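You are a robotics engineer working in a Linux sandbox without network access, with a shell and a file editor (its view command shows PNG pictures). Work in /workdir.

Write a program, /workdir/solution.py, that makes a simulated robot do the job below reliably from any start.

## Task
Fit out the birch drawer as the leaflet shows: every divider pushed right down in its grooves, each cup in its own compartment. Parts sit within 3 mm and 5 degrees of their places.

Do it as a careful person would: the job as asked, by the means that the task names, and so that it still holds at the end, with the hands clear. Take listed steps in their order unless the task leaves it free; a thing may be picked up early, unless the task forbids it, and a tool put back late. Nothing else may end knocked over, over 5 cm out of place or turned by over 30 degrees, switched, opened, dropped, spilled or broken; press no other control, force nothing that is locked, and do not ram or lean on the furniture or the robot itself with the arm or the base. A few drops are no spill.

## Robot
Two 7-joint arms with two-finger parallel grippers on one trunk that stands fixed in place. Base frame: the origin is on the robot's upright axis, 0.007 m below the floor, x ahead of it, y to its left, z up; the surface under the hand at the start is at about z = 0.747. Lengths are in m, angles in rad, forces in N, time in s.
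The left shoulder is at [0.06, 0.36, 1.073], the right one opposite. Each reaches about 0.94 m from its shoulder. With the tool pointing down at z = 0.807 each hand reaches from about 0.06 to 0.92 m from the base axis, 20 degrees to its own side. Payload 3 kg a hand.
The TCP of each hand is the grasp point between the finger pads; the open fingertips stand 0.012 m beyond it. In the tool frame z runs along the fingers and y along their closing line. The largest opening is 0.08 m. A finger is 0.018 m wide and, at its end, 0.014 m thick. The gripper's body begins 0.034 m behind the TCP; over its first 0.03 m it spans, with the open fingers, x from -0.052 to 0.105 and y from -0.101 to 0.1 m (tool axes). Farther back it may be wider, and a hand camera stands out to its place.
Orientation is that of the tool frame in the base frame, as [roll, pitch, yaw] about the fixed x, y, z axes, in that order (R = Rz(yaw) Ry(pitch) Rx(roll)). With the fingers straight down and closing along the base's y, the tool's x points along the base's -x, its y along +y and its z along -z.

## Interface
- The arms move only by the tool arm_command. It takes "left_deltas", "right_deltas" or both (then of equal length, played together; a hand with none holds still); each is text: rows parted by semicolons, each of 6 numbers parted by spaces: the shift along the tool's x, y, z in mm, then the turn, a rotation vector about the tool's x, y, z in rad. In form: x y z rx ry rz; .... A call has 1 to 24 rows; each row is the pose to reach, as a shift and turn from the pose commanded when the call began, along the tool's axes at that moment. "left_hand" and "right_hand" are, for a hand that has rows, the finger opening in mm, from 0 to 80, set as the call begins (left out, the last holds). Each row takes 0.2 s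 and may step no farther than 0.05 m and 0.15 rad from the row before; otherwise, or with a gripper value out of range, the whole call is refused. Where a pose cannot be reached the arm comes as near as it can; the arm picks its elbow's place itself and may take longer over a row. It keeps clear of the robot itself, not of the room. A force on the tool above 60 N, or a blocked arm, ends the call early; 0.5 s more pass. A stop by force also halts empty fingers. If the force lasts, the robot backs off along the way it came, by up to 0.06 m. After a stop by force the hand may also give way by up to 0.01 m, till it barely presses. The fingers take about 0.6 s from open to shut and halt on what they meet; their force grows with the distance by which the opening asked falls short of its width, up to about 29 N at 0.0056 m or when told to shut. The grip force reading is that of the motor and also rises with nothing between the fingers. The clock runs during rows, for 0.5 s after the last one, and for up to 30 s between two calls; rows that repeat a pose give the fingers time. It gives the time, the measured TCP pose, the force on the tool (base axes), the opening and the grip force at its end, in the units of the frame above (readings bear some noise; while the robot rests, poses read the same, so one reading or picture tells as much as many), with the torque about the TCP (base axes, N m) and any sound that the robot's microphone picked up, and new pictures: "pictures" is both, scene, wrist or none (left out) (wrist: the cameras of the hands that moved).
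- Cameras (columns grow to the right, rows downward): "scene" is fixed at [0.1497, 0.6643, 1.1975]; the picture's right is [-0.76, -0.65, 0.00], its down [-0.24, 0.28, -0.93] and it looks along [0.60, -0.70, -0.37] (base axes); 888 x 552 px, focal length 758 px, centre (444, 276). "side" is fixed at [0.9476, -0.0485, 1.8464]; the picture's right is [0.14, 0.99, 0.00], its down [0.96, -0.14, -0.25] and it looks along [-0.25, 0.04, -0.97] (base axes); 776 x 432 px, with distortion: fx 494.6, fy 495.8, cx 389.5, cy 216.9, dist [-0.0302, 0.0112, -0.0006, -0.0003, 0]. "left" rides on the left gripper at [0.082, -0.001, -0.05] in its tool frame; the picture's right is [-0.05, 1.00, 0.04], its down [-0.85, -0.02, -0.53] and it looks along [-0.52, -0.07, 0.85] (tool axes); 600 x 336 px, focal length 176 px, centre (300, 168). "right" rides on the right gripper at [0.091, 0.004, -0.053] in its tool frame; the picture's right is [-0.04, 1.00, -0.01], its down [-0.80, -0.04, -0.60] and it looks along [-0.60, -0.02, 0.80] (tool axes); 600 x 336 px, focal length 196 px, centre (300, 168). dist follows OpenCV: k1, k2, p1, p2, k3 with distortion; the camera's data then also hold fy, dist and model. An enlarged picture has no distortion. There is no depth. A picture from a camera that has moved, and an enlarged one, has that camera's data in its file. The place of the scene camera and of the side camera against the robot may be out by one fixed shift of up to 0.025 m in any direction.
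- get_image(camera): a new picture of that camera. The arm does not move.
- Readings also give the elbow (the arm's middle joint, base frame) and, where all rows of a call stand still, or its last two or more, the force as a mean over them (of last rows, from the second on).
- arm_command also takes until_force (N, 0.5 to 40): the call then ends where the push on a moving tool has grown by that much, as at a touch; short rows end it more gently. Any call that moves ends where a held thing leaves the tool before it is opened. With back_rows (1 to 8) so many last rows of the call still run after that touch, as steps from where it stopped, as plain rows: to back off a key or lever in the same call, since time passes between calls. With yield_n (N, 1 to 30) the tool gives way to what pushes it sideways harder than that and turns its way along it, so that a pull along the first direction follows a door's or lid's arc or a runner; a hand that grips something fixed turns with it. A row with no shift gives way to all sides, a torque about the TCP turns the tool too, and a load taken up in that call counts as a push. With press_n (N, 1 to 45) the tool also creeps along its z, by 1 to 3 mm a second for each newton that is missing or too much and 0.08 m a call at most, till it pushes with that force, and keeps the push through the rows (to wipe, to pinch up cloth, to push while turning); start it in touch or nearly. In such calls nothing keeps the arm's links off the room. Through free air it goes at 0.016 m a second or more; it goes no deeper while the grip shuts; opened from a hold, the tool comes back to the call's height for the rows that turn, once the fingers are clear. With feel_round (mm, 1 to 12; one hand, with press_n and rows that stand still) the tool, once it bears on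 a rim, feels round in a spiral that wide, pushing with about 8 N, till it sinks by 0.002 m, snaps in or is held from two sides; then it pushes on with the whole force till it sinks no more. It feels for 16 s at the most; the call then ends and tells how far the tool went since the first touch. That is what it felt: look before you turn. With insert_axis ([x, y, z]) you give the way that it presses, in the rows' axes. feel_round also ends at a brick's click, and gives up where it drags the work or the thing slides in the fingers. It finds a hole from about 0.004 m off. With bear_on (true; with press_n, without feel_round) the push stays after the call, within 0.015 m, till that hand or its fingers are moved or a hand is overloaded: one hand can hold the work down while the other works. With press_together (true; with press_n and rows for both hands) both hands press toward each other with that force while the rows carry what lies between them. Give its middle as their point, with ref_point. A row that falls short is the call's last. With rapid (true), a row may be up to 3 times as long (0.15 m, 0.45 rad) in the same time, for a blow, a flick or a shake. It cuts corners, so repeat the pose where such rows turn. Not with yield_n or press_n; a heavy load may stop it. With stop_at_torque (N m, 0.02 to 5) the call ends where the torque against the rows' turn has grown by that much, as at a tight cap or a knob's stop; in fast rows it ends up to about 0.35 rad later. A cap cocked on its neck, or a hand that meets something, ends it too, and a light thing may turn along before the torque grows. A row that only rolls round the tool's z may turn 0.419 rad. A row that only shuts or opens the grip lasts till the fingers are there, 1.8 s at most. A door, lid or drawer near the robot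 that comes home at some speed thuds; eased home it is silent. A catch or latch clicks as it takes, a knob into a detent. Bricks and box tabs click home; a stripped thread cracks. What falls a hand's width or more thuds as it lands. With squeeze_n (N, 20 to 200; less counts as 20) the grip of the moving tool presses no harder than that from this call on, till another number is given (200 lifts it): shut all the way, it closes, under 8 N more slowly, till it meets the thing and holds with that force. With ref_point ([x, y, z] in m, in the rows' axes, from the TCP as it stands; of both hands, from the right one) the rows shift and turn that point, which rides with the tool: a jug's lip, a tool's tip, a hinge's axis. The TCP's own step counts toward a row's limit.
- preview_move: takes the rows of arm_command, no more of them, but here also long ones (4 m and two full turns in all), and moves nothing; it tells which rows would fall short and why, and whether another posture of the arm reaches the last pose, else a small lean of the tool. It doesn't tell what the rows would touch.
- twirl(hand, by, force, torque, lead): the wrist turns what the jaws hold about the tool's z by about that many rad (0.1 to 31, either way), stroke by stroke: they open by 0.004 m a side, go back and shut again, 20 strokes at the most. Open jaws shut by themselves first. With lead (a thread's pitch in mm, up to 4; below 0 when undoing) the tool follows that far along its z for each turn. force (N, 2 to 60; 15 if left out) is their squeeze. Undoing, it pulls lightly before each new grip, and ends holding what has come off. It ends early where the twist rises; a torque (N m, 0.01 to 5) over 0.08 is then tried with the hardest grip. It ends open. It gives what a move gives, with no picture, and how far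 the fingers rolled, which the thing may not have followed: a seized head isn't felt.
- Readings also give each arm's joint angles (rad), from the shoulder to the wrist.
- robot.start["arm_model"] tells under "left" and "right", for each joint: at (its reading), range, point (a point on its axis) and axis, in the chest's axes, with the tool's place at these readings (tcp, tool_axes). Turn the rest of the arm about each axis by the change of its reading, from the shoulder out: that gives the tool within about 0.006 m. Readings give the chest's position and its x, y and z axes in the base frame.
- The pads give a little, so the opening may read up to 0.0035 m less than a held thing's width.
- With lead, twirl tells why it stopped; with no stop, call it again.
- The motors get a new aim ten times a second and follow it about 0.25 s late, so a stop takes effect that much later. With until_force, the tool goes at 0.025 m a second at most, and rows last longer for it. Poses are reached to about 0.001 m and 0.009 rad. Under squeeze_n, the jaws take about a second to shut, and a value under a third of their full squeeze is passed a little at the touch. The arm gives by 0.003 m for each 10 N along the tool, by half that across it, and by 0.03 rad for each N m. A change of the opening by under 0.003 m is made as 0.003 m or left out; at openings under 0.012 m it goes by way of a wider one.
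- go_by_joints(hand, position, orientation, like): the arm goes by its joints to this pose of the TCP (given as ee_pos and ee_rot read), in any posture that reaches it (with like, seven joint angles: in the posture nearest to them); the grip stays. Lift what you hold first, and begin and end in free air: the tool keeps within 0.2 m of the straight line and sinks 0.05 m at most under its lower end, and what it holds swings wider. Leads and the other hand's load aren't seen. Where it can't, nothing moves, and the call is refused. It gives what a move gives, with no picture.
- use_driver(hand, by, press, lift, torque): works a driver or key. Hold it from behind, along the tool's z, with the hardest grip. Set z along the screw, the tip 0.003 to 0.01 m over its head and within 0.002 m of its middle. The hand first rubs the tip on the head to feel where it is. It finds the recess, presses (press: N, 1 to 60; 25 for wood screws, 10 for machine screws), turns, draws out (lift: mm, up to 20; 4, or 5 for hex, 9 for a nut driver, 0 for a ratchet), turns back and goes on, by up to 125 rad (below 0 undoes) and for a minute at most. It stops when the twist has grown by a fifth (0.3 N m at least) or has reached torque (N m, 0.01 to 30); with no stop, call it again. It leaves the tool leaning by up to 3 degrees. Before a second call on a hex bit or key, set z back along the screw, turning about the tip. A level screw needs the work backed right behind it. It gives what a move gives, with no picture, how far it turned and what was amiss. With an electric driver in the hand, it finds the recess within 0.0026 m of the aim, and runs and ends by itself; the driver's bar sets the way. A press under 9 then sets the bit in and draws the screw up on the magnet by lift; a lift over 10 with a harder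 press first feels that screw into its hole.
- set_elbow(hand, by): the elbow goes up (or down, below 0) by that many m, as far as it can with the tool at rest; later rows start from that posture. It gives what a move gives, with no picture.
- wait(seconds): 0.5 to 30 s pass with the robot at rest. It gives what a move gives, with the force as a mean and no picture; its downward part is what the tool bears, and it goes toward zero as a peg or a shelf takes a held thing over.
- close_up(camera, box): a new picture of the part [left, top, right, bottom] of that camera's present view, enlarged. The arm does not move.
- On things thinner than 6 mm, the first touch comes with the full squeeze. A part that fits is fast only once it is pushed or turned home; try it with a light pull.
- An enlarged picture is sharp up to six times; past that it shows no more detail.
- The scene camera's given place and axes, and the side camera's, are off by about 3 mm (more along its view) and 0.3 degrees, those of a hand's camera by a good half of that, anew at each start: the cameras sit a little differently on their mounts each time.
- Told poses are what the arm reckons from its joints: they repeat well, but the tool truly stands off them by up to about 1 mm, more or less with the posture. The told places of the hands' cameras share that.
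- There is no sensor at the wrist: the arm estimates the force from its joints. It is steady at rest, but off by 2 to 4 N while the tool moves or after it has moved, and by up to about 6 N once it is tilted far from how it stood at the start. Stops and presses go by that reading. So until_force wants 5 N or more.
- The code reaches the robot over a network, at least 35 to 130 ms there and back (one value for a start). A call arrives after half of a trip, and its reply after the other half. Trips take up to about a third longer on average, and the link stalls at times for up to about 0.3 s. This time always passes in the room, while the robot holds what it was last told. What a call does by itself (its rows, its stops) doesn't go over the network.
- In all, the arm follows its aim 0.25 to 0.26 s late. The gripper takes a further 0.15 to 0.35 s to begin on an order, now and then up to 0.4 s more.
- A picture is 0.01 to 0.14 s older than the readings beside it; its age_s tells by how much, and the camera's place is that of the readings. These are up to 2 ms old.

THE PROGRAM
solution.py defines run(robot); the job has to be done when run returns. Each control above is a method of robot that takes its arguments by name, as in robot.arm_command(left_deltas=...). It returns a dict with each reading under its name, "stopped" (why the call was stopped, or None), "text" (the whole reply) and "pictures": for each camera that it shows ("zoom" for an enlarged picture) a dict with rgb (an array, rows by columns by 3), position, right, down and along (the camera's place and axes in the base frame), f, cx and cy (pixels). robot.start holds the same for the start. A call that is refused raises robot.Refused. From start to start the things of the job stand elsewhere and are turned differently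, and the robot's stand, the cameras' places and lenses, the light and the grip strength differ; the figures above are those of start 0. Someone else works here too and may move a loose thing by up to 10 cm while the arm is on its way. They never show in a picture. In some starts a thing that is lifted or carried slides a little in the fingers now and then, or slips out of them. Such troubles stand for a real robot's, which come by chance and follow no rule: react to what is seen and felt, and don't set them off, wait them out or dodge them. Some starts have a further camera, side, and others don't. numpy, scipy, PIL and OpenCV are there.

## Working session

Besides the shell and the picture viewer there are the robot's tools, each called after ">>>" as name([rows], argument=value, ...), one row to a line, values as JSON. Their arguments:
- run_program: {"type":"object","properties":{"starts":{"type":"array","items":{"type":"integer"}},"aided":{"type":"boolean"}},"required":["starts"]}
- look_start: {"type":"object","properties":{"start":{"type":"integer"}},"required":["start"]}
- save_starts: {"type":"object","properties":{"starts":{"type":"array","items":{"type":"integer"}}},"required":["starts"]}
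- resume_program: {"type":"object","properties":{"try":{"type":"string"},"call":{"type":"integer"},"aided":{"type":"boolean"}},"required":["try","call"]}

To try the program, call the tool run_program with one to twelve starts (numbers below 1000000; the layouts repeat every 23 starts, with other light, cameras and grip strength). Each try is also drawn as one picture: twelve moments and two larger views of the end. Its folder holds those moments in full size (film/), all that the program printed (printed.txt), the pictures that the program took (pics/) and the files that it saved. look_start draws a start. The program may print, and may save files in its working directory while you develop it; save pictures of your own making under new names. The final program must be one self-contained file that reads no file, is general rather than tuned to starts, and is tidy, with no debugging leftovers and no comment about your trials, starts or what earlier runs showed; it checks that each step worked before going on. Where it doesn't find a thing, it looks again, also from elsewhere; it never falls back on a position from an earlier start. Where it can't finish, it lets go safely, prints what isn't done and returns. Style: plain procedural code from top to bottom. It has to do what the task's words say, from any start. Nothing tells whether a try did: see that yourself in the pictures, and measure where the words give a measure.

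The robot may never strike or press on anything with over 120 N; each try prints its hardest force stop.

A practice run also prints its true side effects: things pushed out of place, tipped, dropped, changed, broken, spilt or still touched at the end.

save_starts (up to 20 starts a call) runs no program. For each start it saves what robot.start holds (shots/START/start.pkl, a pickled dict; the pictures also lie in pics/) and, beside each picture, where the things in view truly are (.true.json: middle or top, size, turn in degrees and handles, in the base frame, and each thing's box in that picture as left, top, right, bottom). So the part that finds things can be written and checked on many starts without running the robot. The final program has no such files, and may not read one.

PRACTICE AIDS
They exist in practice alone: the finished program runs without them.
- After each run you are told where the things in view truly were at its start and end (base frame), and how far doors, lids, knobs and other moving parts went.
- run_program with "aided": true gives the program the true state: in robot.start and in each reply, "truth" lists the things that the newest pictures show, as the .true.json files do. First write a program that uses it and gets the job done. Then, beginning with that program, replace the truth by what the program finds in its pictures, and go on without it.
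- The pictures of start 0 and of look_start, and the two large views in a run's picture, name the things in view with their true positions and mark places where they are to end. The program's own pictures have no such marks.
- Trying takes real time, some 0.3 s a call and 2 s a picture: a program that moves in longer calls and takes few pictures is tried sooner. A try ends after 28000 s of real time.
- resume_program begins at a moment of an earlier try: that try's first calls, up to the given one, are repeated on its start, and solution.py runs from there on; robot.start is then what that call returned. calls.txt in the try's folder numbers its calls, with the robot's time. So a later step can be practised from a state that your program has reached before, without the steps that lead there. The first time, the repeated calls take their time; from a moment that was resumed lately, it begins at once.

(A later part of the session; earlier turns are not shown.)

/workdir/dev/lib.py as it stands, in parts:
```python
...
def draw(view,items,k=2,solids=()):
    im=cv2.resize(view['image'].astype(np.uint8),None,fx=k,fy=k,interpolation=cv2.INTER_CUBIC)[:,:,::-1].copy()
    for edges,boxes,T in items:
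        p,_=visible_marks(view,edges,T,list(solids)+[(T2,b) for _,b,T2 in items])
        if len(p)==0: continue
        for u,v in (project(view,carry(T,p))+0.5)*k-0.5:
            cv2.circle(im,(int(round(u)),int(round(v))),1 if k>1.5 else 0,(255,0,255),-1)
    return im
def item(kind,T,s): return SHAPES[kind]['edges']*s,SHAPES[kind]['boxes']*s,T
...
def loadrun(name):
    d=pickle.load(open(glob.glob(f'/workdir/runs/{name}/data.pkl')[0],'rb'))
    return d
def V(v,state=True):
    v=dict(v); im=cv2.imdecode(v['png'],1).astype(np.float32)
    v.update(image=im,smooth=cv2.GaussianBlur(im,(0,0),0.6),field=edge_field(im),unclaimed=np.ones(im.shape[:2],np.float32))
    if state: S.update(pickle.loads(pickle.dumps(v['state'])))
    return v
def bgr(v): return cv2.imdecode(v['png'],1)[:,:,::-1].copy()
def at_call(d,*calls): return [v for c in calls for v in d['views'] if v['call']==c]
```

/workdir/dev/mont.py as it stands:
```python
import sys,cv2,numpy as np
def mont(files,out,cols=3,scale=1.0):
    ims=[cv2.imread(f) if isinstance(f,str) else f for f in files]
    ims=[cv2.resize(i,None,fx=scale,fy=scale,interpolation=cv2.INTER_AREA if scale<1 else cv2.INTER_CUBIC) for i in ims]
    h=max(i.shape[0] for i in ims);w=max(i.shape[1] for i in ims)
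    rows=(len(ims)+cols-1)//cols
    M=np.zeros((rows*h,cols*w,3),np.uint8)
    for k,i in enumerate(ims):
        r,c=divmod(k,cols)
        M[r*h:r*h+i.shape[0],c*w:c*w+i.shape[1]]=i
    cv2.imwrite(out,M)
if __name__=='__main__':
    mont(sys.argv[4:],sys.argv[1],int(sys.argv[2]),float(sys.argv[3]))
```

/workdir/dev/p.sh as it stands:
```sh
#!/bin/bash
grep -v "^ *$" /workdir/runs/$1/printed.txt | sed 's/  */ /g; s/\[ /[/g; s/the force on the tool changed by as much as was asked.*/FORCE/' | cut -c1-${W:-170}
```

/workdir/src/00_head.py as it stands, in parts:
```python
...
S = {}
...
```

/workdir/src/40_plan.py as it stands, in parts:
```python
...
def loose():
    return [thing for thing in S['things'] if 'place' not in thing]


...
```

>>> run_program(starts=[253,254,255,256,257,258,259,260,261,262,263,264], aided=true)

```text
start 253: the program ran to its end; ended at 1507 s after 799 calls; force stops 0; side effects: none; picture: runs/055_start253/film.png
truly, at the start (base frame, m): birch drawer middle [0.682, 0.014, 0.775], turned -88.0 degrees; long drawer rail middle [0.849, 0.003, 0.773], turned 94.0 degrees; grooved divider middle [0.729, 0.385, 0.773], turned -169.0 degrees; grooved divider middle [0.737, 0.344, 0.773], turned -169.0 degrees; grooved divider middle [0.745, 0.303, 0.773], turned -169.0 degrees; grooved divider middle [0.753, 0.262, 0.773], turned -169.0 degrees; short divider middle [0.554, -0.254, 0.773], turned -101.0 degrees; short divider middle [0.592, -0.261, 0.773], turned -101.0 degrees; short divider middle [0.63, -0.269, 0.773], turned -101.0 degrees; short divider middle [0.668, -0.276, 0.773], turned -101.0 degrees; short divider middle [0.707, -0.284, 0.773], turned -101.0 degrees; short divider middle [0.745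, -0.291, 0.773], turned -101.0 degrees; short divider middle [0.783, -0.298, 0.773], turned -101.0 degrees; white organizer cup middle [0.654, -0.386, 0.776], turned -106.0 degrees; blue organizer cup middle [0.944, -0.441, 0.776], turned -52.0 degrees; red organizer cup middle [0.798, -0.437, 0.776], turned -105.0 degrees
truly, at the end (base frame, m): birch drawer middle [0.682, 0.012, 0.775], turned -88.0 degrees; long drawer rail middle [0.726, 0.015, 0.773], turned 92.0 degrees; grooved divider middle [0.644, 0.12, 0.773], turned -178.0 degrees; grooved divider middle [0.646, 0.047, 0.773], turned -178.0 degrees; grooved divider middle [0.649, -0.024, 0.774], turned -178.0 degrees; grooved divider middle [0.651, -0.097, 0.774], turned -178.0 degrees; short divider middle [0.758, 0.123, 0.773], turned 1.0 degrees; short divider middle [0.761, 0.051, 0.773], turned 1.0 degrees; short divider middle [0.762, -0.021, 0.773], turned -179.0 degrees; short divider middle [0.642, 0.156, 0.773], turned -87.0 degrees; short divider middle [0.682, 0.086, 0.773], turned -88.0 degrees; short divider middle [0.613, -0.061, 0.774], turned -88.0 degrees; short divider middle [0.651, -0.132, 0.774], turned -89.0 degrees; white organizer cup middle [0.757, 0.159, 0.781], turned -26.0 degrees; blue organizer cup middle [0.759, 0.087, 0.781], turned -171.0 degrees; red organizer cup middle [0.762, 0.015, 0.781], turned 4.0 degrees

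start 254: the program ran to its end; ended at 1079 s after 544 calls; force stops 0; side effects: none; picture: runs/055_start254/film.png
truly, at the start (base frame, m): birch drawer middle [0.692, -0.081, 0.772], turned -101.0 degrees; long drawer rail middle [0.9, -0.136, 0.77], turned 90.0 degrees; grooved divider middle [0.757, 0.333, 0.77], turned 165.0 degrees; grooved divider middle [0.745, 0.286, 0.77], turned 165.0 degrees; grooved divider middle [0.732, 0.239, 0.77], turned 165.0 degrees; grooved divider middle [0.719, 0.192, 0.77], turned 165.0 degrees; short divider middle [0.538, -0.353, 0.77], turned -100.0 degrees; short divider middle [0.585, -0.344, 0.77], turned -101.0 degrees; short divider middle [0.629, -0.353, 0.77], turned -101.0 degrees; short divider middle [0.674, -0.362, 0.77], turned -101.0 degrees; short divider middle [0.718, -0.371, 0.77], turned -101.0 degrees; short divider middle [0.759, -0.393, 0.77], turned -101.0 degrees; short divider middle [0.807, -0.389, 0.77], turned -101.0 degrees; white organizer cup middle [0.885, -0.509, 0.773], turned -124.0 degrees; blue organizer cup middle [0.756, -0.498, 0.773], turned -47.0 degrees; red organizer cup middle [0.638, -0.481, 0.773], turned -141.0 degrees
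truly, at the end (base frame, m): birch drawer middle [0.689, -0.08, 0.772], turned -100.0 degrees; long drawer rail middle [0.739, -0.089, 0.77], turned 80.0 degrees; grooved divider middle [0.627, -0.197, 0.77], turned 170.0 degrees; grooved divider middle [0.641, -0.114, 0.77], turned 170.0 degrees; grooved divider middle [0.656, -0.032, 0.77], turned 170.0 degrees; grooved divider middle [0.671, 0.051, 0.77], turned 170.0 degrees; short divider middle [0.803, 0.028, 0.77], turned -10.0 degrees; short divider middle [0.788, -0.055, 0.77], turned 170.0 degrees; short divider middle [0.773, -0.138, 0.77], turned 170.0 degrees; short divider middle [0.677, 0.092, 0.77], turned -99.0 degrees; short divider middle [0.706, 0.003, 0.77], turned -100.0 degrees; short divider middle [0.592, -0.147, 0.77], turned -100.0 degrees; short divider middle [0.619, -0.237, 0.77], turned -101.0 degrees; white organizer cup middle [0.81, 0.068, 0.779], turned 46.0 degrees; blue organizer cup middle [0.796, -0.014, 0.779], turned -30.0 degrees; red organizer cup middle [0.779, -0.096, 0.779], turned -122.0 degrees

start 255: the program ran to its end; ended at 847 s after 453 calls; force stops 0; side effects: none; picture: runs/055_start255/film.png
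truly, at the start (base frame, m): birch drawer middle [0.63, -0.035, 0.775], turned -91.0 degrees; long drawer rail middle [0.873, 0.006, 0.773], turned 88.0 degrees; grooved divider middle [0.705, 0.36, 0.773], turned 155.0 degrees; grooved divider middle [0.686, 0.319, 0.773], turned 155.0 degrees; grooved divider middle [0.668, 0.278, 0.773], turned -25.0 degrees; grooved divider middle [0.649, 0.237, 0.773], turned -25.0 degrees; short divider middle [0.551, -0.33, 0.773], turned -94.0 degrees; short divider middle [0.593, -0.333, 0.773], turned -94.0 degrees; short divider middle [0.634, -0.34, 0.773], turned -94.0 degrees; short divider middle [0.677, -0.338, 0.773], turned -94.0 degrees; short divider middle [0.719, -0.34, 0.773], turned -94.0 degrees; short divider middle [0.761, -0.337, 0.773], turned -94.0 degrees; short divider middle [0.803, -0.346, 0.773], turned -94.0 degrees; white organizer cup middle [0.648, -0.429, 0.775], turned -104.0 degrees; blue organizer cup middle [0.731, -0.498, 0.775], turned 107.0 degrees; red organizer cup middle [0.862, -0.449, 0.775], turned -101.0 degrees
truly, at the end (base frame, m): birch drawer middle [0.629, -0.033, 0.775], turned -91.0 degrees; long drawer rail middle [0.676, -0.034, 0.773], turned 89.0 degrees; grooved divider middle [0.588, -0.15, 0.773], turned 179.0 degrees; grooved divider middle [0.59, -0.071, 0.773], turned 179.0 degrees; grooved divider middle [0.592, 0.007, 0.773], turned -1.0 degrees; grooved divider middle [0.594, 0.085, 0.773], turned -1.0 degrees; short divider middle [0.718, 0.082, 0.773], turned 179.0 degrees; short divider middle [0.716, 0.004, 0.773], turned 179.0 degrees; short divider middle [0.715, -0.075, 0.773], turned 179.0 degrees; short divider middle [0.594, 0.124, 0.773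], turned -91.0 degrees; short divider middle [0.633, 0.046, 0.773], turned -91.0 degrees; short divider middle [0.549, -0.109, 0.773], turned -91.0 degrees; short divider middle [0.587, -0.188, 0.773], turned -92.0 degrees; white organizer cup middle [0.718, 0.12, 0.781], turned -43.0 degrees; blue organizer cup middle [0.717, 0.043, 0.781], turned 161.0 degrees; red organizer cup middle [0.716, -0.036, 0.781], turned -148.0 degrees

start 256: the program ran to its end; ended at 858 s after 461 calls; force stops 0; side effects: none; picture: runs/055_start256/film.png
truly, at the start (base frame, m): birch drawer middle [0.667, -0.056, 0.765], turned 89.0 degrees; long drawer rail middle [0.86, 0.047, 0.763], turned 93.0 degrees; grooved divider middle [0.653, 0.315, 0.763], turned 178.0 degrees; grooved divider middle [0.652, 0.272, 0.763], turned 178.0 degrees; grooved divider middle [0.651, 0.228, 0.763], turned 178.0 degrees; grooved divider middle [0.649, 0.185, 0.763], turned 178.0 degrees; short divider middle [0.531, -0.316, 0.763], turned -92.0 degrees; short divider middle [0.573, -0.31, 0.763], turned -92.0 degrees; short divider middle [0.614, -0.303, 0.763], turned -92.0 degrees; short divider middle [0.653, -0.313, 0.763], turned -92.0 degrees; short divider middle [0.694, -0.315, 0.763], turned -92.0 degrees; short divider middle [0.735, -0.323, 0.763], turned -91.0 degrees; short divider middle [0.775, -0.318, 0.763], turned -92.0 degrees; white organizer cup middle [0.765, -0.447, 0.766], turned -123.0 degrees; blue organizer cup middle [0.891, -0.329, 0.766], turned 24.0 degrees; red organizer cup middle [0.604, -0.437, 0.766], turned -91.0 degrees
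truly, at the end (base frame, m): birch drawer middle [0.667, -0.051, 0.765], turned 89.0 degrees; long drawer rail middle [0.622, -0.049, 0.763], turned 89.0 degrees; grooved divider middle [0.708, 0.062, 0.763], turned 179.0 degrees; grooved divider middle [0.707, -0.014, 0.763], turned 179.0 degrees; grooved divider middle [0.705, -0.089, 0.763], turned 179.0 degrees; grooved divider middle [0.703, -0.164, 0.763], turned -1.0 degrees; short divider middle [0.582, -0.162, 0.763], turned 179.0 degrees; short divider middle [0.583, -0.086, 0.763], turned 179.0 degrees; short divider middle [0.585, -0.011, 0.763], turned 179.0 degrees; short divider middle [0.702, -0.201, 0.763], turned -92.0 degrees; short divider middle [0.666, -0.124, 0.763], turned -91.0 degrees; short divider middle [0.746, 0.024, 0.763], turned -91.0 degrees; short divider middle [0.709, 0.1, 0.763], turned -90.0 degrees; white organizer cup middle [0.581, -0.199, 0.771], turned -109.0 degrees; blue organizer cup middle [0.583, -0.125, 0.771], turned 12.0 degrees; red organizer cup middle [0.585, -0.048, 0.771], turned -47.0 degrees

start 257: the program ran to its end; ended at 886 s after 470 calls; force stops 0; side effects: none; picture: runs/055_start257/film.png
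truly, at the start (base frame, m): birch drawer middle [0.668, -0.221, 0.768], turned -94.0 degrees; long drawer rail middle [0.856, -0.26, 0.766], turned 81.0 degrees; grooved divider middle [0.848, 0.181, 0.766], turned 154.0 degrees; grooved divider middle [0.829, 0.14, 0.766], turned 154.0 degrees; grooved divider middle [0.816, 0.097, 0.766], turned 155.0 degrees; grooved divider middle [0.79, 0.059, 0.766], turned 154.0 degrees; short divider middle [0.536, -0.476, 0.766], turned -104.0 degrees; short divider middle [0.578, -0.479, 0.766], turned -102.0 degrees; short divider middle [0.617, -0.496, 0.766], turned -104.0 degrees; short divider middle [0.658, -0.507, 0.766], turned -104.0 degrees; short divider middle [0.699, -0.517, 0.766], turned -104.0 degrees; short divider middle [0.739, -0.528, 0.766], turned -104.0 degrees; short divider middle [0.779, -0.541, 0.766], turned -106.0 degrees; white organizer cup middle [0.842, -0.599, 0.769], turned -78.0 degrees; blue organizer cup middle [0.646, -0.656, 0.769], turned -162.0 degrees; red organizer cup middle [0.516, -0.569, 0.769], turned -23.0 degrees
truly, at the end (base frame, m): birch drawer middle [0.669, -0.221, 0.768], turned -94.0 degrees; long drawer rail middle [0.717, -0.225, 0.766], turned 86.0 degrees; grooved divider middle [0.623, -0.335, 0.766], turned -5.0 degrees; grooved divider middle [0.629, -0.258, 0.766], turned 175.0 degrees; grooved divider middle [0.635, -0.18, 0.766], turned 175.0 degrees; grooved divider middle [0.641, -0.102, 0.766], turned 175.0 degrees; short divider middle [0.764, -0.112, 0.766], turned 176.0 degrees; short divider middle [0.757, -0.189, 0.766], turned 176.0 degrees; short divider middle [0.752, -0.267, 0.766], turned 176.0 degrees; short divider middle [0.643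, -0.062, 0.766], turned -93.0 degrees; short divider middle [0.678, -0.144, 0.766], turned -94.0 degrees; short divider middle [0.586, -0.293, 0.766], turned -94.0 degrees; short divider middle [0.619, -0.374, 0.766], turned -95.0 degrees; white organizer cup middle [0.767, -0.072, 0.775], turned 20.0 degrees; blue organizer cup middle [0.761, -0.151, 0.775], turned -104.0 degrees; red organizer cup middle [0.754, -0.228, 0.775], turned 17.0 degrees

start 258: the program ran to its end; ended at 1007 s after 542 calls; force stops 0; side effects: none; picture: runs/055_start258/film.png
truly, at the start (base frame, m): birch drawer middle [0.7, -0.107, 0.773], turned -95.0 degrees; long drawer rail middle [0.871, -0.131, 0.771], turned 88.0 degrees; grooved divider middle [0.792, 0.325, 0.771], turned 156.0 degrees; grooved divider middle [0.782, 0.284, 0.771], turned 156.0 degrees; grooved divider middle [0.764, 0.246, 0.771], turned 156.0 degrees; grooved divider middle [0.747, 0.207, 0.771], turned 156.0 degrees; short divider middle [0.578, -0.351, 0.771], turned -95.0 degrees; short divider middle [0.617, -0.355, 0.771], turned -95.0 degrees; short divider middle [0.657, -0.368, 0.771], turned -95.0 degrees; short divider middle [0.696, -0.362, 0.771], turned -95.0 degrees; short divider middle [0.735, -0.365, 0.771], turned -95.0 degrees; short divider middle [0.774, -0.369, 0.771], turned -95.0 degrees; short divider middle [0.813, -0.373, 0.771], turned -95.0 degrees; white organizer cup middle [0.568, -0.466, 0.773], turned -83.0 degrees; blue organizer cup middle [0.85, -0.571, 0.773], turned -155.0 degrees; red organizer cup middle [0.741, -0.49, 0.773], turned -115.0 degrees
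truly, at the end (base frame, m): birch drawer middle [0.7, -0.103, 0.773], turned -96.0 degrees; long drawer rail middle [0.744, -0.107, 0.771], turned 84.0 degrees; grooved divider middle [0.654, -0.208, 0.771], turned 175.0 degrees; grooved divider middle [0.661, -0.135, 0.771], turned 175.0 degrees; grooved divider middle [0.668, -0.063, 0.771], turned 175.0 degrees; grooved divider middle [0.675, 0.01, 0.771], turned 175.0 degrees; short divider middle [0.784, -0.074, 0.771], turned 174.0 degrees; short divider middle [0.777, -0.147, 0.771], turned 174.0 degrees; short divider middle [0.678, 0.047, 0.771], turned -95.0 degrees; short divider middle [0.709, -0.029, 0.771], turned -96.0 degrees; short divider middle [0.62, -0.168, 0.771], turned -96.0 degrees; short divider middle [0.65, -0.244, 0.771], turned -97.0 degrees; short divider middle [0.79, -0.001, 0.771], turned -6.0 degrees; white organizer cup middle [0.794, 0.034, 0.779], turned 56.0 degrees; blue organizer cup middle [0.788, -0.038, 0.779], turned -127.0 degrees; red organizer cup middle [0.78, -0.111, 0.779], turned -78.0 degrees

start 259: the program ran to its end; ended at 1449 s after 755 calls; force stops 0; side effects: none; picture: runs/055_start259/film.png
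truly, at the start (base frame, m): birch drawer middle [0.617, 0.024, 0.775], turned -87.0 degrees; long drawer rail middle [0.84, -0.038, 0.773], turned 100.0 degrees; grooved divider middle [0.718, 0.416, 0.773], turned 138.0 degrees; grooved divider middle [0.698, 0.373, 0.773], turned 139.0 degrees; grooved divider middle [0.657, 0.349, 0.773], turned 138.0 degrees; grooved divider middle [0.627, 0.315, 0.773], turned 138.0 degrees; short divider middle [0.532, -0.289, 0.773], turned -93.0 degrees; short divider middle [0.574, -0.291, 0.773], turned -93.0 degrees; short divider middle [0.616, -0.293, 0.773], turned -93.0 degrees; short divider middle [0.658, -0.295, 0.773], turned -93.0 degrees; short divider middle [0.7, -0.297, 0.773], turned -93.0 degrees; short divider middle [0.743, -0.299, 0.773], turned -93.0 degrees; short divider middle [0.785, -0.301, 0.773], turned -93.0 degrees; white organizer cup middle [0.752, -0.402, 0.775], turned -91.0 degrees; blue organizer cup middle [0.623, -0.419, 0.775], turned 13.0 degrees; red organizer cup middle [0.912, -0.403, 0.775], turned -82.0 degrees
truly, at the end (base frame, m): birch drawer middle [0.617, 0.024, 0.775], turned -87.0 degrees; long drawer rail middle [0.665, 0.028, 0.773], turned -87.0 degrees; grooved divider middle [0.586, -0.095, 0.773], turned -176.0 degrees; grooved divider middle [0.581, -0.017, 0.773], turned -176.0 degrees; grooved divider middle [0.577, 0.062, 0.773], turned -176.0 degrees; grooved divider middle [0.572, 0.14, 0.773], turned -176.0 degrees; short divider middle [0.697, 0.147, 0.773], turned -177.0 degrees; short divider middle [0.701, 0.069, 0.773], turned -177.0 degrees; short divider middle [0.705, -0.009, 0.773], turned -177.0 degrees; short divider middle [0.569,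 0.179, 0.773], turned -86.0 degrees; short divider middle [0.615, 0.104, 0.773], turned -86.0 degrees; short divider middle [0.544, -0.057, 0.773], turned -86.0 degrees; short divider middle [0.588, -0.134, 0.773], turned -88.0 degrees; white organizer cup middle [0.694, 0.186, 0.781], turned 4.0 degrees; blue organizer cup middle [0.698, 0.108, 0.781], turned 122.0 degrees; red organizer cup middle [0.703, 0.03, 0.781], turned -55.0 degrees

start 260: the program ran to its end; ended at 928 s after 485 calls; force stops 0; side effects: none; picture: runs/055_start260/film.png
truly, at the start (base frame, m): birch drawer middle [0.644, 0.011, 0.779], turned 100.0 degrees; long drawer rail middle [0.88, -0.02, 0.777], turned 84.0 degrees; grooved divider middle [0.738, 0.433, 0.777], turned 164.0 degrees; grooved divider middle [0.726, 0.392, 0.777], turned 164.0 degrees; grooved divider middle [0.714, 0.35, 0.777], turned 164.0 degrees; grooved divider middle [0.703, 0.308, 0.777], turned 164.0 degrees; short divider middle [0.606, -0.283, 0.777], turned -91.0 degrees; short divider middle [0.646, -0.284, 0.777], turned -91.0 degrees; short divider middle [0.687, -0.284, 0.777], turned -91.0 degrees; short divider middle [0.727, -0.285, 0.777], turned -91.0 degrees; short divider middle [0.767, -0.292, 0.777], turned -93.0 degrees; short divider middle [0.807, -0.286, 0.777], turned -91.0 degrees; short divider middle [0.848, -0.287, 0.777], turned -91.0 degrees; white organizer cup middle [0.783, -0.445, 0.779], turned -82.0 degrees; blue organizer cup middle [0.509, -0.278, 0.779], turned 130.0 degrees; red organizer cup middle [0.92, -0.357, 0.779], turned -57.0 degrees
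truly, at the end (base frame, m): birch drawer middle [0.645, 0.012, 0.779], turned 101.0 degrees; long drawer rail middle [0.601, 0.005, 0.777], turned 101.0 degrees; grooved divider middle [0.662, 0.13, 0.777], turned -170.0 degrees; grooved divider middle [0.676, 0.056, 0.777], turned -170.0 degrees; grooved divider middle [0.689, -0.017, 0.777], turned -170.0 degrees; grooved divider middle [0.703, -0.091, 0.777], turned -170.0 degrees; short divider middle [0.584, -0.114, 0.777], turned -169.0 degrees; short divider middle [0.571, -0.04, 0.777], turned -169.0 degrees; short divider middle [0.558, 0.034, 0.777], turned -169.0 degrees; short divider middle [0.71, -0.128, 0.777], turned -80.0 degrees; short divider middle [0.658, -0.06, 0.777], turned -79.0 degrees; short divider middle [0.707, 0.1, 0.777], turned -79.0 degrees; short divider middle [0.654, 0.167, 0.777], turned -79.0 degrees; white organizer cup middle [0.591, -0.151, 0.785], turned -56.0 degrees; blue organizer cup middle [0.577, -0.077, 0.785], turned 140.0 degrees; red organizer cup middle [0.564, -0.003, 0.785], turned -4.0 degrees

start 261: the program ran to its end; ended at 2051 s after 1118 calls; force stops 0; side effects: none; picture: runs/055_start261/film.png
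truly, at the start (base frame, m): birch drawer middle [0.666, -0.002, 0.774], turned -98.0 degrees; long drawer rail middle [0.887, -0.006, 0.772], turned 79.0 degrees; grooved divider middle [0.833, 0.423, 0.772], turned 163.0 degrees; grooved divider middle [0.818, 0.377, 0.772], turned 163.0 degrees; grooved divider middle [0.804, 0.331, 0.772], turned 163.0 degrees; grooved divider middle [0.79, 0.286, 0.772], turned 163.0 degrees; short divider middle [0.568, -0.271, 0.772], turned -99.0 degrees; short divider middle [0.612, -0.277, 0.772], turned -99.0 degrees; short divider middle [0.657, -0.284, 0.772], turned -99.0 degrees; short divider middle [0.699, -0.298, 0.772], turned -99.0 degrees; short divider middle [0.745, -0.297, 0.772], turned -99.0 degrees; short divider middle [0.788, -0.314, 0.772], turned -97.0 degrees; short divider middle [0.834, -0.314, 0.772], turned -97.0 degrees; white organizer cup middle [0.942, -0.386, 0.774], turned -118.0 degrees; blue organizer cup middle [0.732, -0.391, 0.774], turned -128.0 degrees; red organizer cup middle [0.567, -0.411, 0.774], turned 6.0 degrees
truly, at the end (base frame, m): birch drawer middle [0.664, -0.002, 0.774], turned -98.0 degrees; long drawer rail middle [0.714, -0.01, 0.772], turned 82.0 degrees; grooved divider middle [0.606, -0.12, 0.772], turned 172.0 degrees; grooved divider middle [0.618, -0.038, 0.772], turned 172.0 degrees; grooved divider middle [0.63, 0.045, 0.772], turned -8.0 degrees; grooved divider middle [0.642, 0.127, 0.772], turned 172.0 degrees; short divider middle [0.773, 0.109, 0.772], turned -7.0 degrees; short divider middle [0.76, 0.027, 0.772], turned 172.0 degrees; short divider middle [0.749, -0.056, 0.772], turned 173.0 degrees; short divider middle [0.647, 0.169, 0.772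], turned -97.0 degrees; short divider middle [0.678, 0.081, 0.772], turned -98.0 degrees; short divider middle [0.57, -0.072, 0.772], turned -98.0 degrees; short divider middle [0.6, -0.16, 0.772], turned -98.0 degrees; white organizer cup middle [0.777, 0.149, 0.781], turned -95.0 degrees; blue organizer cup middle [0.768, 0.069, 0.781], turned -74.0 degrees; red organizer cup middle [0.754, -0.014, 0.781], turned 59.0 degrees

start 262: the program ran to its end; ended at 2110 s after 1138 calls; force stops 1, the hardest at 60 N; side effects: none; picture: runs/055_start262/film.png
truly, at the start (base frame, m): birch drawer middle [0.666, -0.055, 0.777], turned -90.0 degrees; long drawer rail middle [0.878, -0.012, 0.775], turned 94.0 degrees; grooved divider middle [0.679, 0.34, 0.775], turned 142.0 degrees; grooved divider middle [0.65, 0.303, 0.775], turned 142.0 degrees; grooved divider middle [0.621, 0.267, 0.775], turned 142.0 degrees; grooved divider middle [0.592, 0.23, 0.775], turned 142.0 degrees; short divider middle [0.58, -0.34, 0.775], turned -90.0 degrees; short divider middle [0.624, -0.34, 0.775], turned -90.0 degrees; short divider middle [0.668, -0.339, 0.775], turned -90.0 degrees; short divider middle [0.711, -0.339, 0.775], turned -90.0 degrees; short divider middle [0.756, -0.347, 0.775], turned -90.0 degrees; short divider middle [0.798, -0.338, 0.775], turned -90.0 degrees; short divider middle [0.842, -0.338, 0.775], turned -90.0 degrees; white organizer cup middle [0.745, -0.435, 0.778], turned -93.0 degrees; blue organizer cup middle [0.637, -0.476, 0.778], turned -40.0 degrees; red organizer cup middle [0.955, -0.438, 0.778], turned -64.0 degrees
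truly, at the end (base frame, m): birch drawer middle [0.535, -0.053, 0.777], turned -89.0 degrees; long drawer rail middle [0.584, -0.052, 0.775], turned 91.0 degrees; grooved divider middle [0.497, -0.175, 0.775], turned -179.0 degrees; grooved divider middle [0.496, -0.094, 0.775], turned -179.0 degrees; grooved divider middle [0.495, -0.013, 0.775], turned -179.0 degrees; grooved divider middle [0.494, 0.068, 0.775], turned -179.0 degrees; short divider middle [0.623, 0.07, 0.775], turned -180.0 degrees; short divider middle [0.624, -0.011, 0.775], turned -179.0 degrees; short divider middle [0.625, -0.092, 0.775], turned -180.0 degrees; short divider middle [0.493, 0.108, 0.775], turned -88.0 degrees; short divider middle [0.536, 0.027, 0.776], turned -89.0 degrees; short divider middle [0.455, -0.135, 0.775], turned -89.0 degrees; short divider middle [0.498, -0.215, 0.776], turned -90.0 degrees; white organizer cup middle [0.623, 0.109, 0.784], turned -29.0 degrees; blue organizer cup middle [0.624, 0.029, 0.784], turned -70.0 degrees; red organizer cup middle [1.009, -0.39, 0.778], turned -64.0 degrees

start 263: the program ran to its end; ended at 1065 s after 567 calls; force stops 0; side effects: none; picture: runs/055_start263/film.png
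truly, at the start (base frame, m): birch drawer middle [0.646, -0.02, 0.763], turned -95.0 degrees; long drawer rail middle [0.874, 0.018, 0.761], turned 95.0 degrees; grooved divider middle [0.713, 0.383, 0.761], turned 179.0 degrees; grooved divider middle [0.712, 0.337, 0.761], turned 179.0 degrees; grooved divider middle [0.711, 0.292, 0.761], turned 179.0 degrees; grooved divider middle [0.711, 0.247, 0.761], turned 179.0 degrees; short divider middle [0.44, -0.302, 0.761], turned -94.0 degrees; short divider middle [0.482, -0.305, 0.761], turned -94.0 degrees; short divider middle [0.524, -0.301, 0.761], turned -93.0 degrees; short divider middle [0.566, -0.31, 0.761], turned -94.0 degrees; short divider middle [0.608, -0.319, 0.761], turned -92.0 degrees; short divider middle [0.651, -0.316, 0.761], turned -94.0 degrees; short divider middle [0.693, -0.319, 0.761], turned -94.0 degrees; white organizer cup middle [0.785, -0.329, 0.764], turned -82.0 degrees; blue organizer cup middle [0.788, -0.405, 0.764], turned -5.0 degrees; red organizer cup middle [0.679, -0.471, 0.764], turned -61.0 degrees
truly, at the end (base frame, m): birch drawer middle [0.647, -0.019, 0.763], turned -96.0 degrees; long drawer rail middle [0.694, -0.023, 0.761], turned 84.0 degrees; grooved divider middle [0.597, -0.132, 0.761], turned 175.0 degrees; grooved divider middle [0.604, -0.054, 0.761], turned 175.0 degrees; grooved divider middle [0.612, 0.024, 0.761], turned 175.0 degrees; grooved divider middle [0.619, 0.102, 0.761], turned 175.0 degrees; short divider middle [0.744, 0.09, 0.761], turned 174.0 degrees; short divider middle [0.737, 0.012, 0.761], turned 174.0 degrees; short divider middle [0.729, -0.066, 0.761], turned 174.0 degrees; short divider middle [0.623, 0.141,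 0.761], turned -95.0 degrees; short divider middle [0.656, 0.059, 0.761], turned -95.0 degrees; short divider middle [0.561, -0.089, 0.761], turned -95.0 degrees; short divider middle [0.593, -0.171, 0.761], turned -96.0 degrees; white organizer cup middle [0.748, 0.129, 0.77], turned -88.0 degrees; blue organizer cup middle [0.74, 0.052, 0.77], turned 107.0 degrees; red organizer cup middle [0.732, -0.028, 0.77], turned -23.0 degrees

start 264: the program ran to its end; ended at 1757 s after 891 calls; force stops 0; side effects: none; picture: runs/055_start264/film.png
truly, at the start (base frame, m): birch drawer middle [0.706, 0.026, 0.779], turned -96.0 degrees; long drawer rail middle [0.913, 0.08, 0.777], turned 77.0 degrees; grooved divider middle [0.693, 0.471, 0.777], turned 173.0 degrees; grooved divider middle [0.687, 0.424, 0.777], turned 173.0 degrees; grooved divider middle [0.681, 0.376, 0.777], turned 173.0 degrees; grooved divider middle [0.675, 0.329, 0.777], turned 173.0 degrees; short divider middle [0.579, -0.249, 0.777], turned -95.0 degrees; short divider middle [0.622, -0.256, 0.777], turned -94.0 degrees; short divider middle [0.668, -0.257, 0.777], turned -95.0 degrees; short divider middle [0.712, -0.261, 0.777], turned -95.0 degrees; short divider middle [0.757, -0.265, 0.777], turned -95.0 degrees; short divider middle [0.801, -0.28, 0.777], turned -96.0 degrees; short divider middle [0.846, -0.273, 0.777], turned -95.0 degrees; white organizer cup middle [0.868, -0.378, 0.78], turned -92.0 degrees; blue organizer cup middle [0.712, -0.382, 0.78], turned -167.0 degrees; red organizer cup middle [0.632, -0.348, 0.78], turned -102.0 degrees
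truly, at the end (base frame, m): birch drawer middle [0.69, 0.028, 0.779], turned -96.0 degrees; long drawer rail middle [0.739, 0.021, 0.777], turned 84.0 degrees; grooved divider middle [0.635, -0.092, 0.777], turned 173.0 degrees; grooved divider middle [0.644, -0.009, 0.777], turned 173.0 degrees; grooved divider middle [0.654, 0.073, 0.777], turned 173.0 degrees; grooved divider middle [0.663, 0.156, 0.777], turned 173.0 degrees; short divider middle [0.795, 0.141, 0.777], turned -6.0 degrees; short divider middle [0.786, 0.058, 0.777], turned -6.0 degrees; short divider middle [0.776, -0.024, 0.777], turned 174.0 degrees; short divider middle [0.667, 0.197, 0.777], turned -96.0 degrees; short divider middle [0.701, 0.11, 0.777], turned -96.0 degrees; short divider middle [0.598, -0.045, 0.777], turned 84.0 degrees; short divider middle [0.63, -0.132, 0.777], turned -97.0 degrees; white organizer cup middle [0.8, 0.182, 0.786], turned -98.0 degrees; blue organizer cup middle [0.79, 0.101, 0.786], turned -89.0 degrees; red organizer cup middle [0.78, 0.017, 0.786], turned -111.0 degrees
```

```bash
cd /workdir; for s in 253 254 258 259 261 262 263 264; do echo == $s; grep -E 'SETBACK|looking|STUCK|pull|drag |MISSED|left the tool|passed its' runs/055_start$s/printed.txt | sed 's/  */ /g; s/; the commanded pose.*//; s/organizer //g' | cut -c1-230; done
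```

```text
== 253
[61] REPLY stopped in row 11 (left hand): the held thing left the tool
rail: the arm could not go on; looking again.
[62] SETBACK [('long drawer rail', [0.704, 0.019, 0.799], 93.0, 8)]
[147] REPLY stopped in row 9 (left hand): the held thing left the tool
rail: the arm could not go on; looking again.
[148] SETBACK [('long drawer rail', [0.514, 0.007, 0.768], 91.0, 0)]
[467] MISSED THE GROOVE
[553] REPLY stopped in row 6 (right hand): the held thing left the tool
cross divider: the arm could not go on; looking again.
[554] SETBACK [('birch drawer', [0.682, 0.012, 0.775], -88.0, 0), ('short divider', [0.699, -0.219, 0.768], -100.0, 0)]
== 254
[42] pull 0.08
== 258
[401] REPLY stopped in row 1 (right hand): the held thing left the tool
white cup: the part did not come up; looking again.
[404] SETBACK [('birch drawer', [0.7, -0.103, 0.773], -96.0, 0), ('white cup', [0.574, -0.454, 0.773], -100.0, 0)]
== 259
[68] REPLY stopped in row 4 (left hand): the held thing left the tool
rail: the arm could not go on; looking again.
[69] SETBACK [('long drawer rail', [0.437, 0.002, 0.749], 90.0, 90)]
[137] drag left [-0.07 0.04 0. ] 0.0 270 0.0 0
== 261
[62] REPLY stopped in row 5 (right hand): the held thing left the tool
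rail: the arm could not go on; looking again.
[63] SETBACK [('long drawer rail', [0.474, 0.071, 0.765], 90.0, 1)]
[198] REPLY stopped in row 4 (left hand): the held thing left the tool
grooved divider: the arm could not go on; looking again.
[199] SETBACK [('grooved divider', [0.801, 0.337, 0.772], 163.0, 14)]
grooved divider: the hand met something; looking again.
[270] SETBACK [('grooved divider', [0.801, 0.337, 0.772], 163.0, 14)]
grooved divider: the hand met something; looking again.
[340] SETBACK [('grooved divider', [0.801, 0.337, 0.772], 163.0, 14)]
grooved divider: the hand met something; looking again.
[414] SETBACK [('grooved divider', [0.82, 0.377, 0.772], 163.0, 0), ('grooved divider', [0.801, 0.337, 0.772], 163.0, 14)]
grooved divider: the part is not where it was; looking again.
[532] SETBACK [('birch drawer', [0.664, -0.002, 0.774], -98.0, 0), ('grooved divider', [0.837, 0.435, 0.772], 162.0, 14), ('grooved divider', [0.825, 0.389, 0.772], 162.0, 14)]
== 262
[270] REPLY stopped in row 3 (left hand): the force on the tool passed its limit at 60 N (the readings are from after the stop)
cross divider: the divider is not seen in its grooves; looking again.
[448] SETBACK [('birch drawer', [0.665, -0.058, 0.777], -90.0, 0), ('short divider', [0.667, 0.024, 0.795], -90.0, 6)]
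cross divider: the part is not where it was; looking again.
[524] SETBACK [('birch drawer', [0.665, -0.058, 0.777], -90.0, 0), ('short divider', [0.667, 0.024, 0.795], -90.0, 6)]
[595] pull 0.08
cross divider: the part is not where it was; looking again.
[616] SETBACK [('birch drawer', [0.585, -0.058, 0.777], -90.0, 0), ('short divider', [0.587, 0.024, 0.795], -90.0, 6)]
red cup: the fingers missed the part; looking again.
[938] SETBACK [('birch drawer', [0.668, -0.053, 0.777], -90.0, 0), ('red cup', [1.009, -0.39, 0.778], -64.0, 0)]
[1011] pull 0.08
[1027] pull 0.05345791142018041
red cup: there is no way to take it; looking again.
[1046] SETBACK [('birch drawer', [0.535, -0.053, 0.777], -89.0, 0), ('red cup', [1.009, -0.39, 0.778], -64.0, 0)]
red cup: there is no way to take it; looking again.
[1076] SETBACK [('birch drawer', [0.535, -0.053, 0.777], -89.0, 0), ('red cup', [1.009, -0.39, 0.778], -64.0, 0)]
red cup: there is no way to take it; looking again.
[1106] SETBACK [('birch drawer', [0.535, -0.053, 0.777], -89.0, 0), ('red cup', [1.009, -0.39, 0.778], -64.0, 0)]
red cup: there is no way to take it; looking again.
[1136] SETBACK [('birch drawer', [0.535, -0.053, 0.777], -89.0, 0), ('red cup', [1.009, -0.39, 0.778], -64.0, 0)]
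[1137] STUCK enough surveys
== 263
white cup: the fingers missed the part; looking again.
[401] SETBACK [('white cup', [0.858, -0.363, 0.764], -82.0, 0)]
== 264
[42] pull 0.08
[56] pull 0.08
[539] REPLY stopped in row 3 (right hand): the held thing left the tool
cross divider: the arm could not go on; looking again.
[540] SETBACK [('birch drawer', [0.69, 0.028, 0.779], -96.0, 0), ('short divider', [0.782, -0.279, 0.769], -95.0, 90)]
[616] REPLY stopped in row 5 (right hand): the held thing left the tool
cross divider: the arm could not go on; looking again.
[617] SETBACK [('birch drawer', [0.69, 0.028, 0.779], -96.0, 0), ('short divider', [0.793, -0.355, 0.752], -50.0, 90), ('white cup', [0.87, -0.378, 0.78], -91.0, 0)]
```

```bash
cd /workdir; f() { awk -v a=$2 -v b=$3 '{n=$1; gsub(/[][]/,"",n); if (n+0>=a && n+0<=b || $0 ~ /looking/ && p) {print; p=1} else p=0}' runs/$1/printed.txt | sed 's/  */ /g; s/; the commanded pose.*//; s/organizer //g' | cut -c1-${W:-130}; }; declare -f f > dev/f.sh; echo 'f "$@"' >> dev/f.sh; chmod +x dev/f.sh; f 055_start262 425 730 | grep -v 'register\|untwist\|found cup\|colours\|follow' | awk '!/found/ || $0 !~ / -?[0-9]+ 0 \[/'; f 055_start262 925 938;  f 055_start262 255 275
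```

```text
[428] drawer [-0.2 -0.03 0.28 0.11 0.18 -0.73] 0.95
[429] part [ 0.18 -0.16 1.06 0.66 1.55 2.18] 0.84
[429] seat [-0.44 -1.01 -0. -0. -0. 3.83] span 0.3
[430] A [-1.87 0.02 2.34 -1.63 -0.07 8.39]
[431] B [ 0.17 0.25 -2.63 0.39 0.47 3.12]
[432] D [ 1.15 0.08 -2.97 1.15 -0.01 -2.9 ]
[433] part [-1.52 -0. 0.02 -0. 0.38 0. ] 0.71
[433] D2 [-0.37 0.08 -2.95 -0.37 -0.01 -2.86]
[434] REPLY stopped in row 4 (right hand): the force on the tool changed by as much as was asked
[434] depth 42.2
[443] pushed 8 [ -3.61 -2.14 2.25 15.04 -13.76 3.85] [-11.6, -3.8, 40.3]
[447] part [-7.59 0. -1.82 -0. 99.69 -0. ] 0.18
[447] part [20.85 -0. 21.7 -0. 0.68 0. ] 0.34
cross divider: the divider is not seen in its grooves; looking again.
[448] SETBACK [('birch drawer', [0.665, -0.058, 0.777], -90.0, 0), ('short divider', [0.667, 0.024, 0.795], -90.0, 6)]
[520] found short 0.31 [872.37 1.87 756.76] -100 41 [-118.37 -18.87]
[520] short relay left cost 0.4 span 76 [ 0. 5.85 41.12] pitch 0.17 roll 0.00
[523] relocate short [ -2.48 1.16 1.43 2.74 -10.28 -10.34] 0.26
cross divider: the part is not where it was; looking again.
[524] SETBACK [('birch drawer', [0.665, -0.058, 0.777], -90.0, 0), ('short divider', [0.667, 0.024, 0.795], -90.0, 6)]
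[595] found short 0.33 [900.01 -6.62 757.82] -111 51 [-146.01 -10.38]
[595] short relay None
[595] pull 0.08
[599] drawer [-0.35 -0.32 0.66 -0.63 1.32 1.39] 0.97
[611] short relay left cost 3.3 span 10 [12.47 0. 36.77] pitch -0.10 roll 0.10
[615] relocate short [ -0.63 -1.92 7.87 -18.04 18.5 5.5 ] 0.23
cross divider: the part is not where it was; looking again.
[616] SETBACK [('birch drawer', [0.585, -0.058, 0.777], -90.0, 0), ('short divider', [0.587, 0.024, 0.795], -90.0, 6)]
[687] found short 0.38 [586.91 21.79 771.62] 90 6 [0.09 2.21]
[687] cross divider IN GROOVES
[690] part [ 0.67 -0. -0.96 -0. 6.3 -0. ] 0.79
[690] proud [15.05 23.34]
[693] REPLY stopped in row 11 (left hand): the force on the tool changed by as much as was asked
[697] pushed 3 [ -5.26 0.86 1.61 -12.58 -4.03 5.25] [-8.1, -4.9, 36.8]
[698] felt -0.022761850980071233 9.7
[701] REPLY stopped in row 10 (left hand): the force on the tool changed by as much as was asked
[705] pushed 3 [ 0.91 1.04 3. -7.57 -12.01 3.23] [-11.5, 9.8, 38.6]
[706] felt 0.022761850980071233 2.5
[709] REPLY stopped in row 9 (left hand): the force on the tool changed by as much as was asked
[712] pushed 2 [-1.42 0.5 -1.03 -3.6 -4.99 -3.73] [-7.3, 2.9, 30.8]
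[713] felt 0 1.2
[715] part [-2.41 -0. 0.32 -0. 11.05 0. ] 0.79
[715] proud [1.13 1.97]
[718] pushed 0 [-0.06 -0.13 -1.33 -5.58 -5.01 3.26] [-3.7, 3.8, 13.2]
[719] felt -0.022761850980071233 1.5
[723] pushed 0 [ 0.42 0.34 -0.83 3.6 -4. 1.28] [0.4, 3.6, 11.0]
[724] felt 0.022761850980071233 0.9
[728] pushed 0 [ 0.18 0.21 -0.93 -3.59 -0. 1.28] [-1.8, 1.6, 11.4]
[729] felt 0 1.0
[927] drawer [ 0.01 0.13 -0.05 -0.75 -0.01 -0.73] 0.90
[927] relocate cup [ 0.41 0.12 0. -0. -0. -0. ] 0.96
[927] cup off [ 0.35 -0.16]
[929] red cup relay right cost 3.5 span 4 [-14.24 -24.66 62.36] pitch 0.70 roll 0.00
[934] relocate cup [-1.73 -0.44 0. 0. -0. 0. ] 0.69
[936] shut 0.0 24.4
red cup: the fingers missed the part; looking again.
[938] SETBACK [('birch drawer', [0.668, -0.053, 0.777], -90.0, 0), ('red cup', [1.009, -0.39, 0.778], -64.0, 0)]
[259] pushed 4 [-2.86 -3.36 3.96 9.05 -9.25 -2.68] [-7.1, 9.5, 35.4]
[263] register [-0.86 0.07 -0.13 0.29 -0.86 -3.23] 0.77
[263] part [ 0.32 -0. 8.93 0. 18.18 0. ] 0.38
[263] part [ 0.12 -0. 15.77 -0. 40.09 0. ] 0.74
[263] proud [ 7.95 15.64]
[265] REPLY stopped in row 11 (left hand): the force on the tool changed by as much as was asked
[270] REPLY stopped in row 3 (left hand): the force on the tool passed its limit at 60 N (the readings are from after the stop)
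[270] pushed 4 [-2.64 -1.63 1.05 14.7 -1.03 -4.39] [-4.0, 0.0, 7.0]
[271] felt -0.05207163169413557 1.2
[274] REPLY stopped in row 9 (left hand): the force on the tool changed by as much as was asked
```

```bash
cd /workdir; bash dev/f.sh 055_start261 190 680 | grep -v 'register\|untwist\|found cup\|colours\|follow\| part \| drawer \| [ABD]2\? \|found short' 
```

```text
[192] grooved divider direct left cost 1.0 span 11 [21.31 0. 37.95] pitch -0.00 roll 0.00
[194] relocate grooved [ 0.03 -0.22 -0. 0. -0. -0.97] 0.82
[196] shut 0.0106 25.7
[198] REPLY stopped in row 4 (left hand): the held thing left the tool
grooved divider: the arm could not go on; looking again.
[199] SETBACK [('grooved divider', [0.801, 0.337, 0.772], 163.0, 14)]
[229] found grooved 0.33 [818.4 377.15 748.09] 163 0 [-0.4 -0.15]
[229] found grooved 0.32 [832.76 422.77 748.09] 163 0 [0.24 0.23]
[266] found grooved 0.36 [799.57 331.3 748.95] 163 14 [ 4.43 -0.3 ]
[266] grooved relay left cost 6.1 span 11 [21.31 0. 46.95] pitch -0.00 roll 0.20
[268] relocate grooved [-0.81 -0.1 -1.11 0. 3.7 0.01] 0.82
[269] REPLY stopped in row 2 (left hand): the force on the tool changed by as much as was asked
grooved divider: the hand met something; looking again.
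[270] SETBACK [('grooved divider', [0.801, 0.337, 0.772], 163.0, 14)]
[299] found grooved 0.34 [818.6 377.2 748.09] 163 0 [ 0.4 -0.2]
[299] found grooved 0.33 [832.73 423.13 748.09] 163 0 [ 0.27 -0.13]
[336] found grooved 0.36 [799.91 331.5 748.8 ] 163 14 [ 4.09 -0.5 ]
[336] grooved relay left cost 6.3 span 11 [-21.31 0. 46.95] pitch -0.00 roll 0.20
[338] relocate grooved [ 0.1 0.26 -0.72 0. 3.61 -1.43] 0.75
[339] REPLY stopped in row 2 (left hand): the force on the tool changed by as much as was asked
grooved divider: the hand met something; looking again.
[340] SETBACK [('grooved divider', [0.801, 0.337, 0.772], 163.0, 14)]
[369] found grooved 0.34 [819.45 376.97 748.09] 163 0 [-0.45 0.03]
[369] found grooved 0.31 [832.89 422.94 748.09] 163 0 [0.11 0.06]
[406] found grooved 0.37 [799.6 331.37 748.94] 163 14 [ 4.4 -0.37]
[406] grooved relay left cost 6.8 span 11 [-21.31 0. 46.95] pitch -0.00 roll 0.20
[412] relocate grooved [ 0.59 -0.35 -1.13 -0. -5. -0.26] 0.84
[413] REPLY stopped in row 2 (left hand): the force on the tool changed by as much as was asked
grooved divider: the hand met something; looking again.
[414] SETBACK [('grooved divider', [0.82, 0.377, 0.772], 163.0, 0), ('grooved divider', [0.801, 0.337, 0.772], 163.0, 14)]
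[446] found grooved 0.34 [820.17 376.95 748.09] 163 0 [-0.17 0.05]
[446] found grooved 0.33 [832.81 422.91 748.09] 163 0 [0.19 0.09]
[484] found grooved 0.37 [800.02 331.42 748.77] 163 14 [ 3.98 -0.42]
[484] grooved relay left cost 7.0 span 11 [21.31 0. 46.95] pitch -0.00 roll 0.20
[490] relocate grooved [ 0.63 -0.21 -0.93 0. -8.14 -0.11] 0.84
[492] shut 0.0101 26.3
[498] down [-0.39 -0.2 -0.35 1.59 -3. -1.2 ]
[500] grooved divider direct left cost 1.0 span 11 [-21.31 0. 37.95] pitch -0.00 roll 0.00
[502] relocate grooved [ 0.45 -0.73 -0. -0. 0. -0.56] 0.86
[504] shut 0.0106 26.2
[511] seat [ 0.36 -0.25 -0. 0. 0. -2.79] span 0.7
[516] depth 5.0
[518] pushed 1 [-1.6 -0.38 -0.06 0.53 -4.7 -1.21] [-4.1, 3.3, 17.3]
[522] proud [-0.08 0.52]
[525] pushed 0 [-0.96 -0.55 -0.24 0.41 0. 0.39] [-1.9, 0.3, 2.2]
[526] felt 0 0.3
[529] grooved divider direct left cost 1.0 span 11 [21.31 0. 37.95] pitch -0.00 roll 0.00
[531] relocate grooved [-4.31 -6.5 -0. -0. 0. 4.67] 0.31
[532] SETBACK [('birch drawer', [0.664, -0.002, 0.774], -98.0, 0), ('grooved divider', [0.837, 0.435, 0.772], 162.0, 14), ('groove
[598] found grooved 0.38 [836.14 430.21 748.71] 163 13 [0.86 4.79]
[598] found grooved 0.36 [823.16 383.67 748.95] 162 13 [1.84 5.33]
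[598] grooved relay left cost 3.1 span 11 [21.31 0. 46.95] pitch -0.00 roll 0.00
[600] relocate grooved [-0.21 0.23 -0.77 0. -0.63 1.53] 0.82
[602] shut 0.0101 26.5
[607] down [-0.01 -0.4 0.85 -3.59 -4. -0.21]
[609] grooved relay left cost 1.4 span 11 [21.31 0. 37.95] pitch -0.00 roll 0.00
[612] relocate grooved [-0.33 0.24 -0.33 0.06 2.58 -0.76] 0.71
[614] shut 0.0106 26.0
[619] down [-0.61 0.45 0.15 3.58 -3.01 -5.2 ]
[621] grooved divider direct left cost 1.1 span 11 [21.31 0. 37.95] pitch -0.00 roll 0.00
[623] relocate grooved [ 0.56 0.28 -0. 0. -0. -1.91] 0.84
[625] shut 0.0106 25.7
[632] seat [-0.28 0.17 -0. -0. -0. -1.87] span 0.6
[637] depth 4.1
[639] pushed 1 [-1.76 -0.17 -0.37 2.21 0.22 0.97] [-3.7, 3.4, 18.3]
[643] proud [0.4 0.09]
[646] pushed 0 [-1.07 -0.64 -0.4 3.6 -1.99 3.43] [0.2, 1.4, 5.8]
[647] felt 0 0.5
[650] grooved divider direct left cost 1.1 span 11 [21.31 0. 37.95] pitch -0.00 roll 0.00
[653] relocate grooved [-0. -0.21 -0. -0. -0. -1.6 ] 0.88
[655] shut 0.0106 25.8
[663] seat [-0.49 0.08 -0. -0. -0. -0.88] span 1.0
[668] REPLY stopped in row 10 (left hand): the force on the tool changed by as much as was asked
[668] depth 15.4
[671] pushed 2 [ -2.59 -2.03 3.29 2.46 -13.7 -3.31] [-0.6, 1.3, 19.2]
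[675] proud [0.14 7.09]
[677] REPLY stopped in row 10 (left hand): the force on the tool changed by as much as was asked
[680] pushed 2 [-1.91 -0.86 -0.59 5.58 -3.02 -6.03] [-2.6, 3.3, 18.1]
```

```bash
cd /workdir; cat > /tmp/a.py <<'E'
exec(open('/workdir/dev/lib.py').read())
d=loadrun('055_start261')
for c,name,kw,r,st in d['trace']:
    if c in (267,269,337,339,411,413,489,491,492,493) and name not in ('close_up','get_image'):
        h='left'
        print(c,name[:4],st[-4:-3],h,np.array(r[h+'_ee_pos']),np.array(r[h+'_ee_rot']).round(2),r[h+'_force'],r[h+'_torque'],r[h+'_grip_width'])
ims=[]
for v in at_call(d,268,531):
    v=V(v); ims.append(draw(v,[item(t['kind'],t['T'],S['scale']) for t in loose()],k=1))
for v in d['views']:
    if 199<v['call']<215 and v['by']=='look_down' and norm(v['eye'][:2,3]-[0.83,0.36])<0.1: ims.append(bgr(v))
cv2.imwrite('dev/a.png',np.vstack(ims))
E
python3 /tmp/a.py | sed 's/  */ /g'
```

```text
267 arm_ ['take'] left [0.7853 0.3577 0.8733] [-3.1 0. 2.85] [0.7, 0.6, -2.5] [-0.12, 0.08, 0.2] 0.0319
269 arm_ ['relay'] left [0.785 0.3523 0.8096] [-3.1 0. 2.85] [1.4, 0.2, -1.8] [-0.17, -0.06, 0.05] 0.0319
337 arm_ ['take'] left [0.826 0.3451 0.8734] [-3.1 0. 2.84] [1.5, 0.4, -2.5] [-0.05, 0.08, -0.17] 0.0319
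339 arm_ ['relay'] left [0.8243 0.3387 0.8079] [-3.1 0.01 2.84] [0.5, 0.1, -2.4] [0.22, 0.09, 0.15] 0.0319
411 arm_ ['take'] left [0.8259 0.3455 0.8732] [ 3.1 0. -0.3] [-0.5, -0.9, -3.1] [0.12, 0.11, 0.05] 0.0319
413 arm_ ['relay'] left [0.8247 0.3407 0.8096] [ 3.1 0. -0.3] [-1.5, 0.9, -1.6] [-0.02, -0.15, 0.3] 0.0319
489 arm_ ['take'] left [0.7852 0.3572 0.8731] [ 3.1 -0. -0.3] [0.8, 1.9, -2.0] [-0.27, 0.02, -0.02] 0.0319
491 arm_ ['relay'] left [0.7827 0.3488 0.7942] [ 3.1 0. -0.3] [1.9, -0.4, -3.9] [0.13, 0.2, -0.14] 0.0319
492 arm_ ['relay'] left [0.7829 0.3489 0.7956] [ 3.1 0. -0.3] [1.2, 0.3, -0.1] [0.06, 0.12, -0.09] 0.0101
493 arm_ ['relay'] left [0.7826 0.3488 0.8181] [ 3.1 0. -0.3] [0.8, 1.7, -4.8] [-0.25, 0.13, -0.3] 0.0101
```

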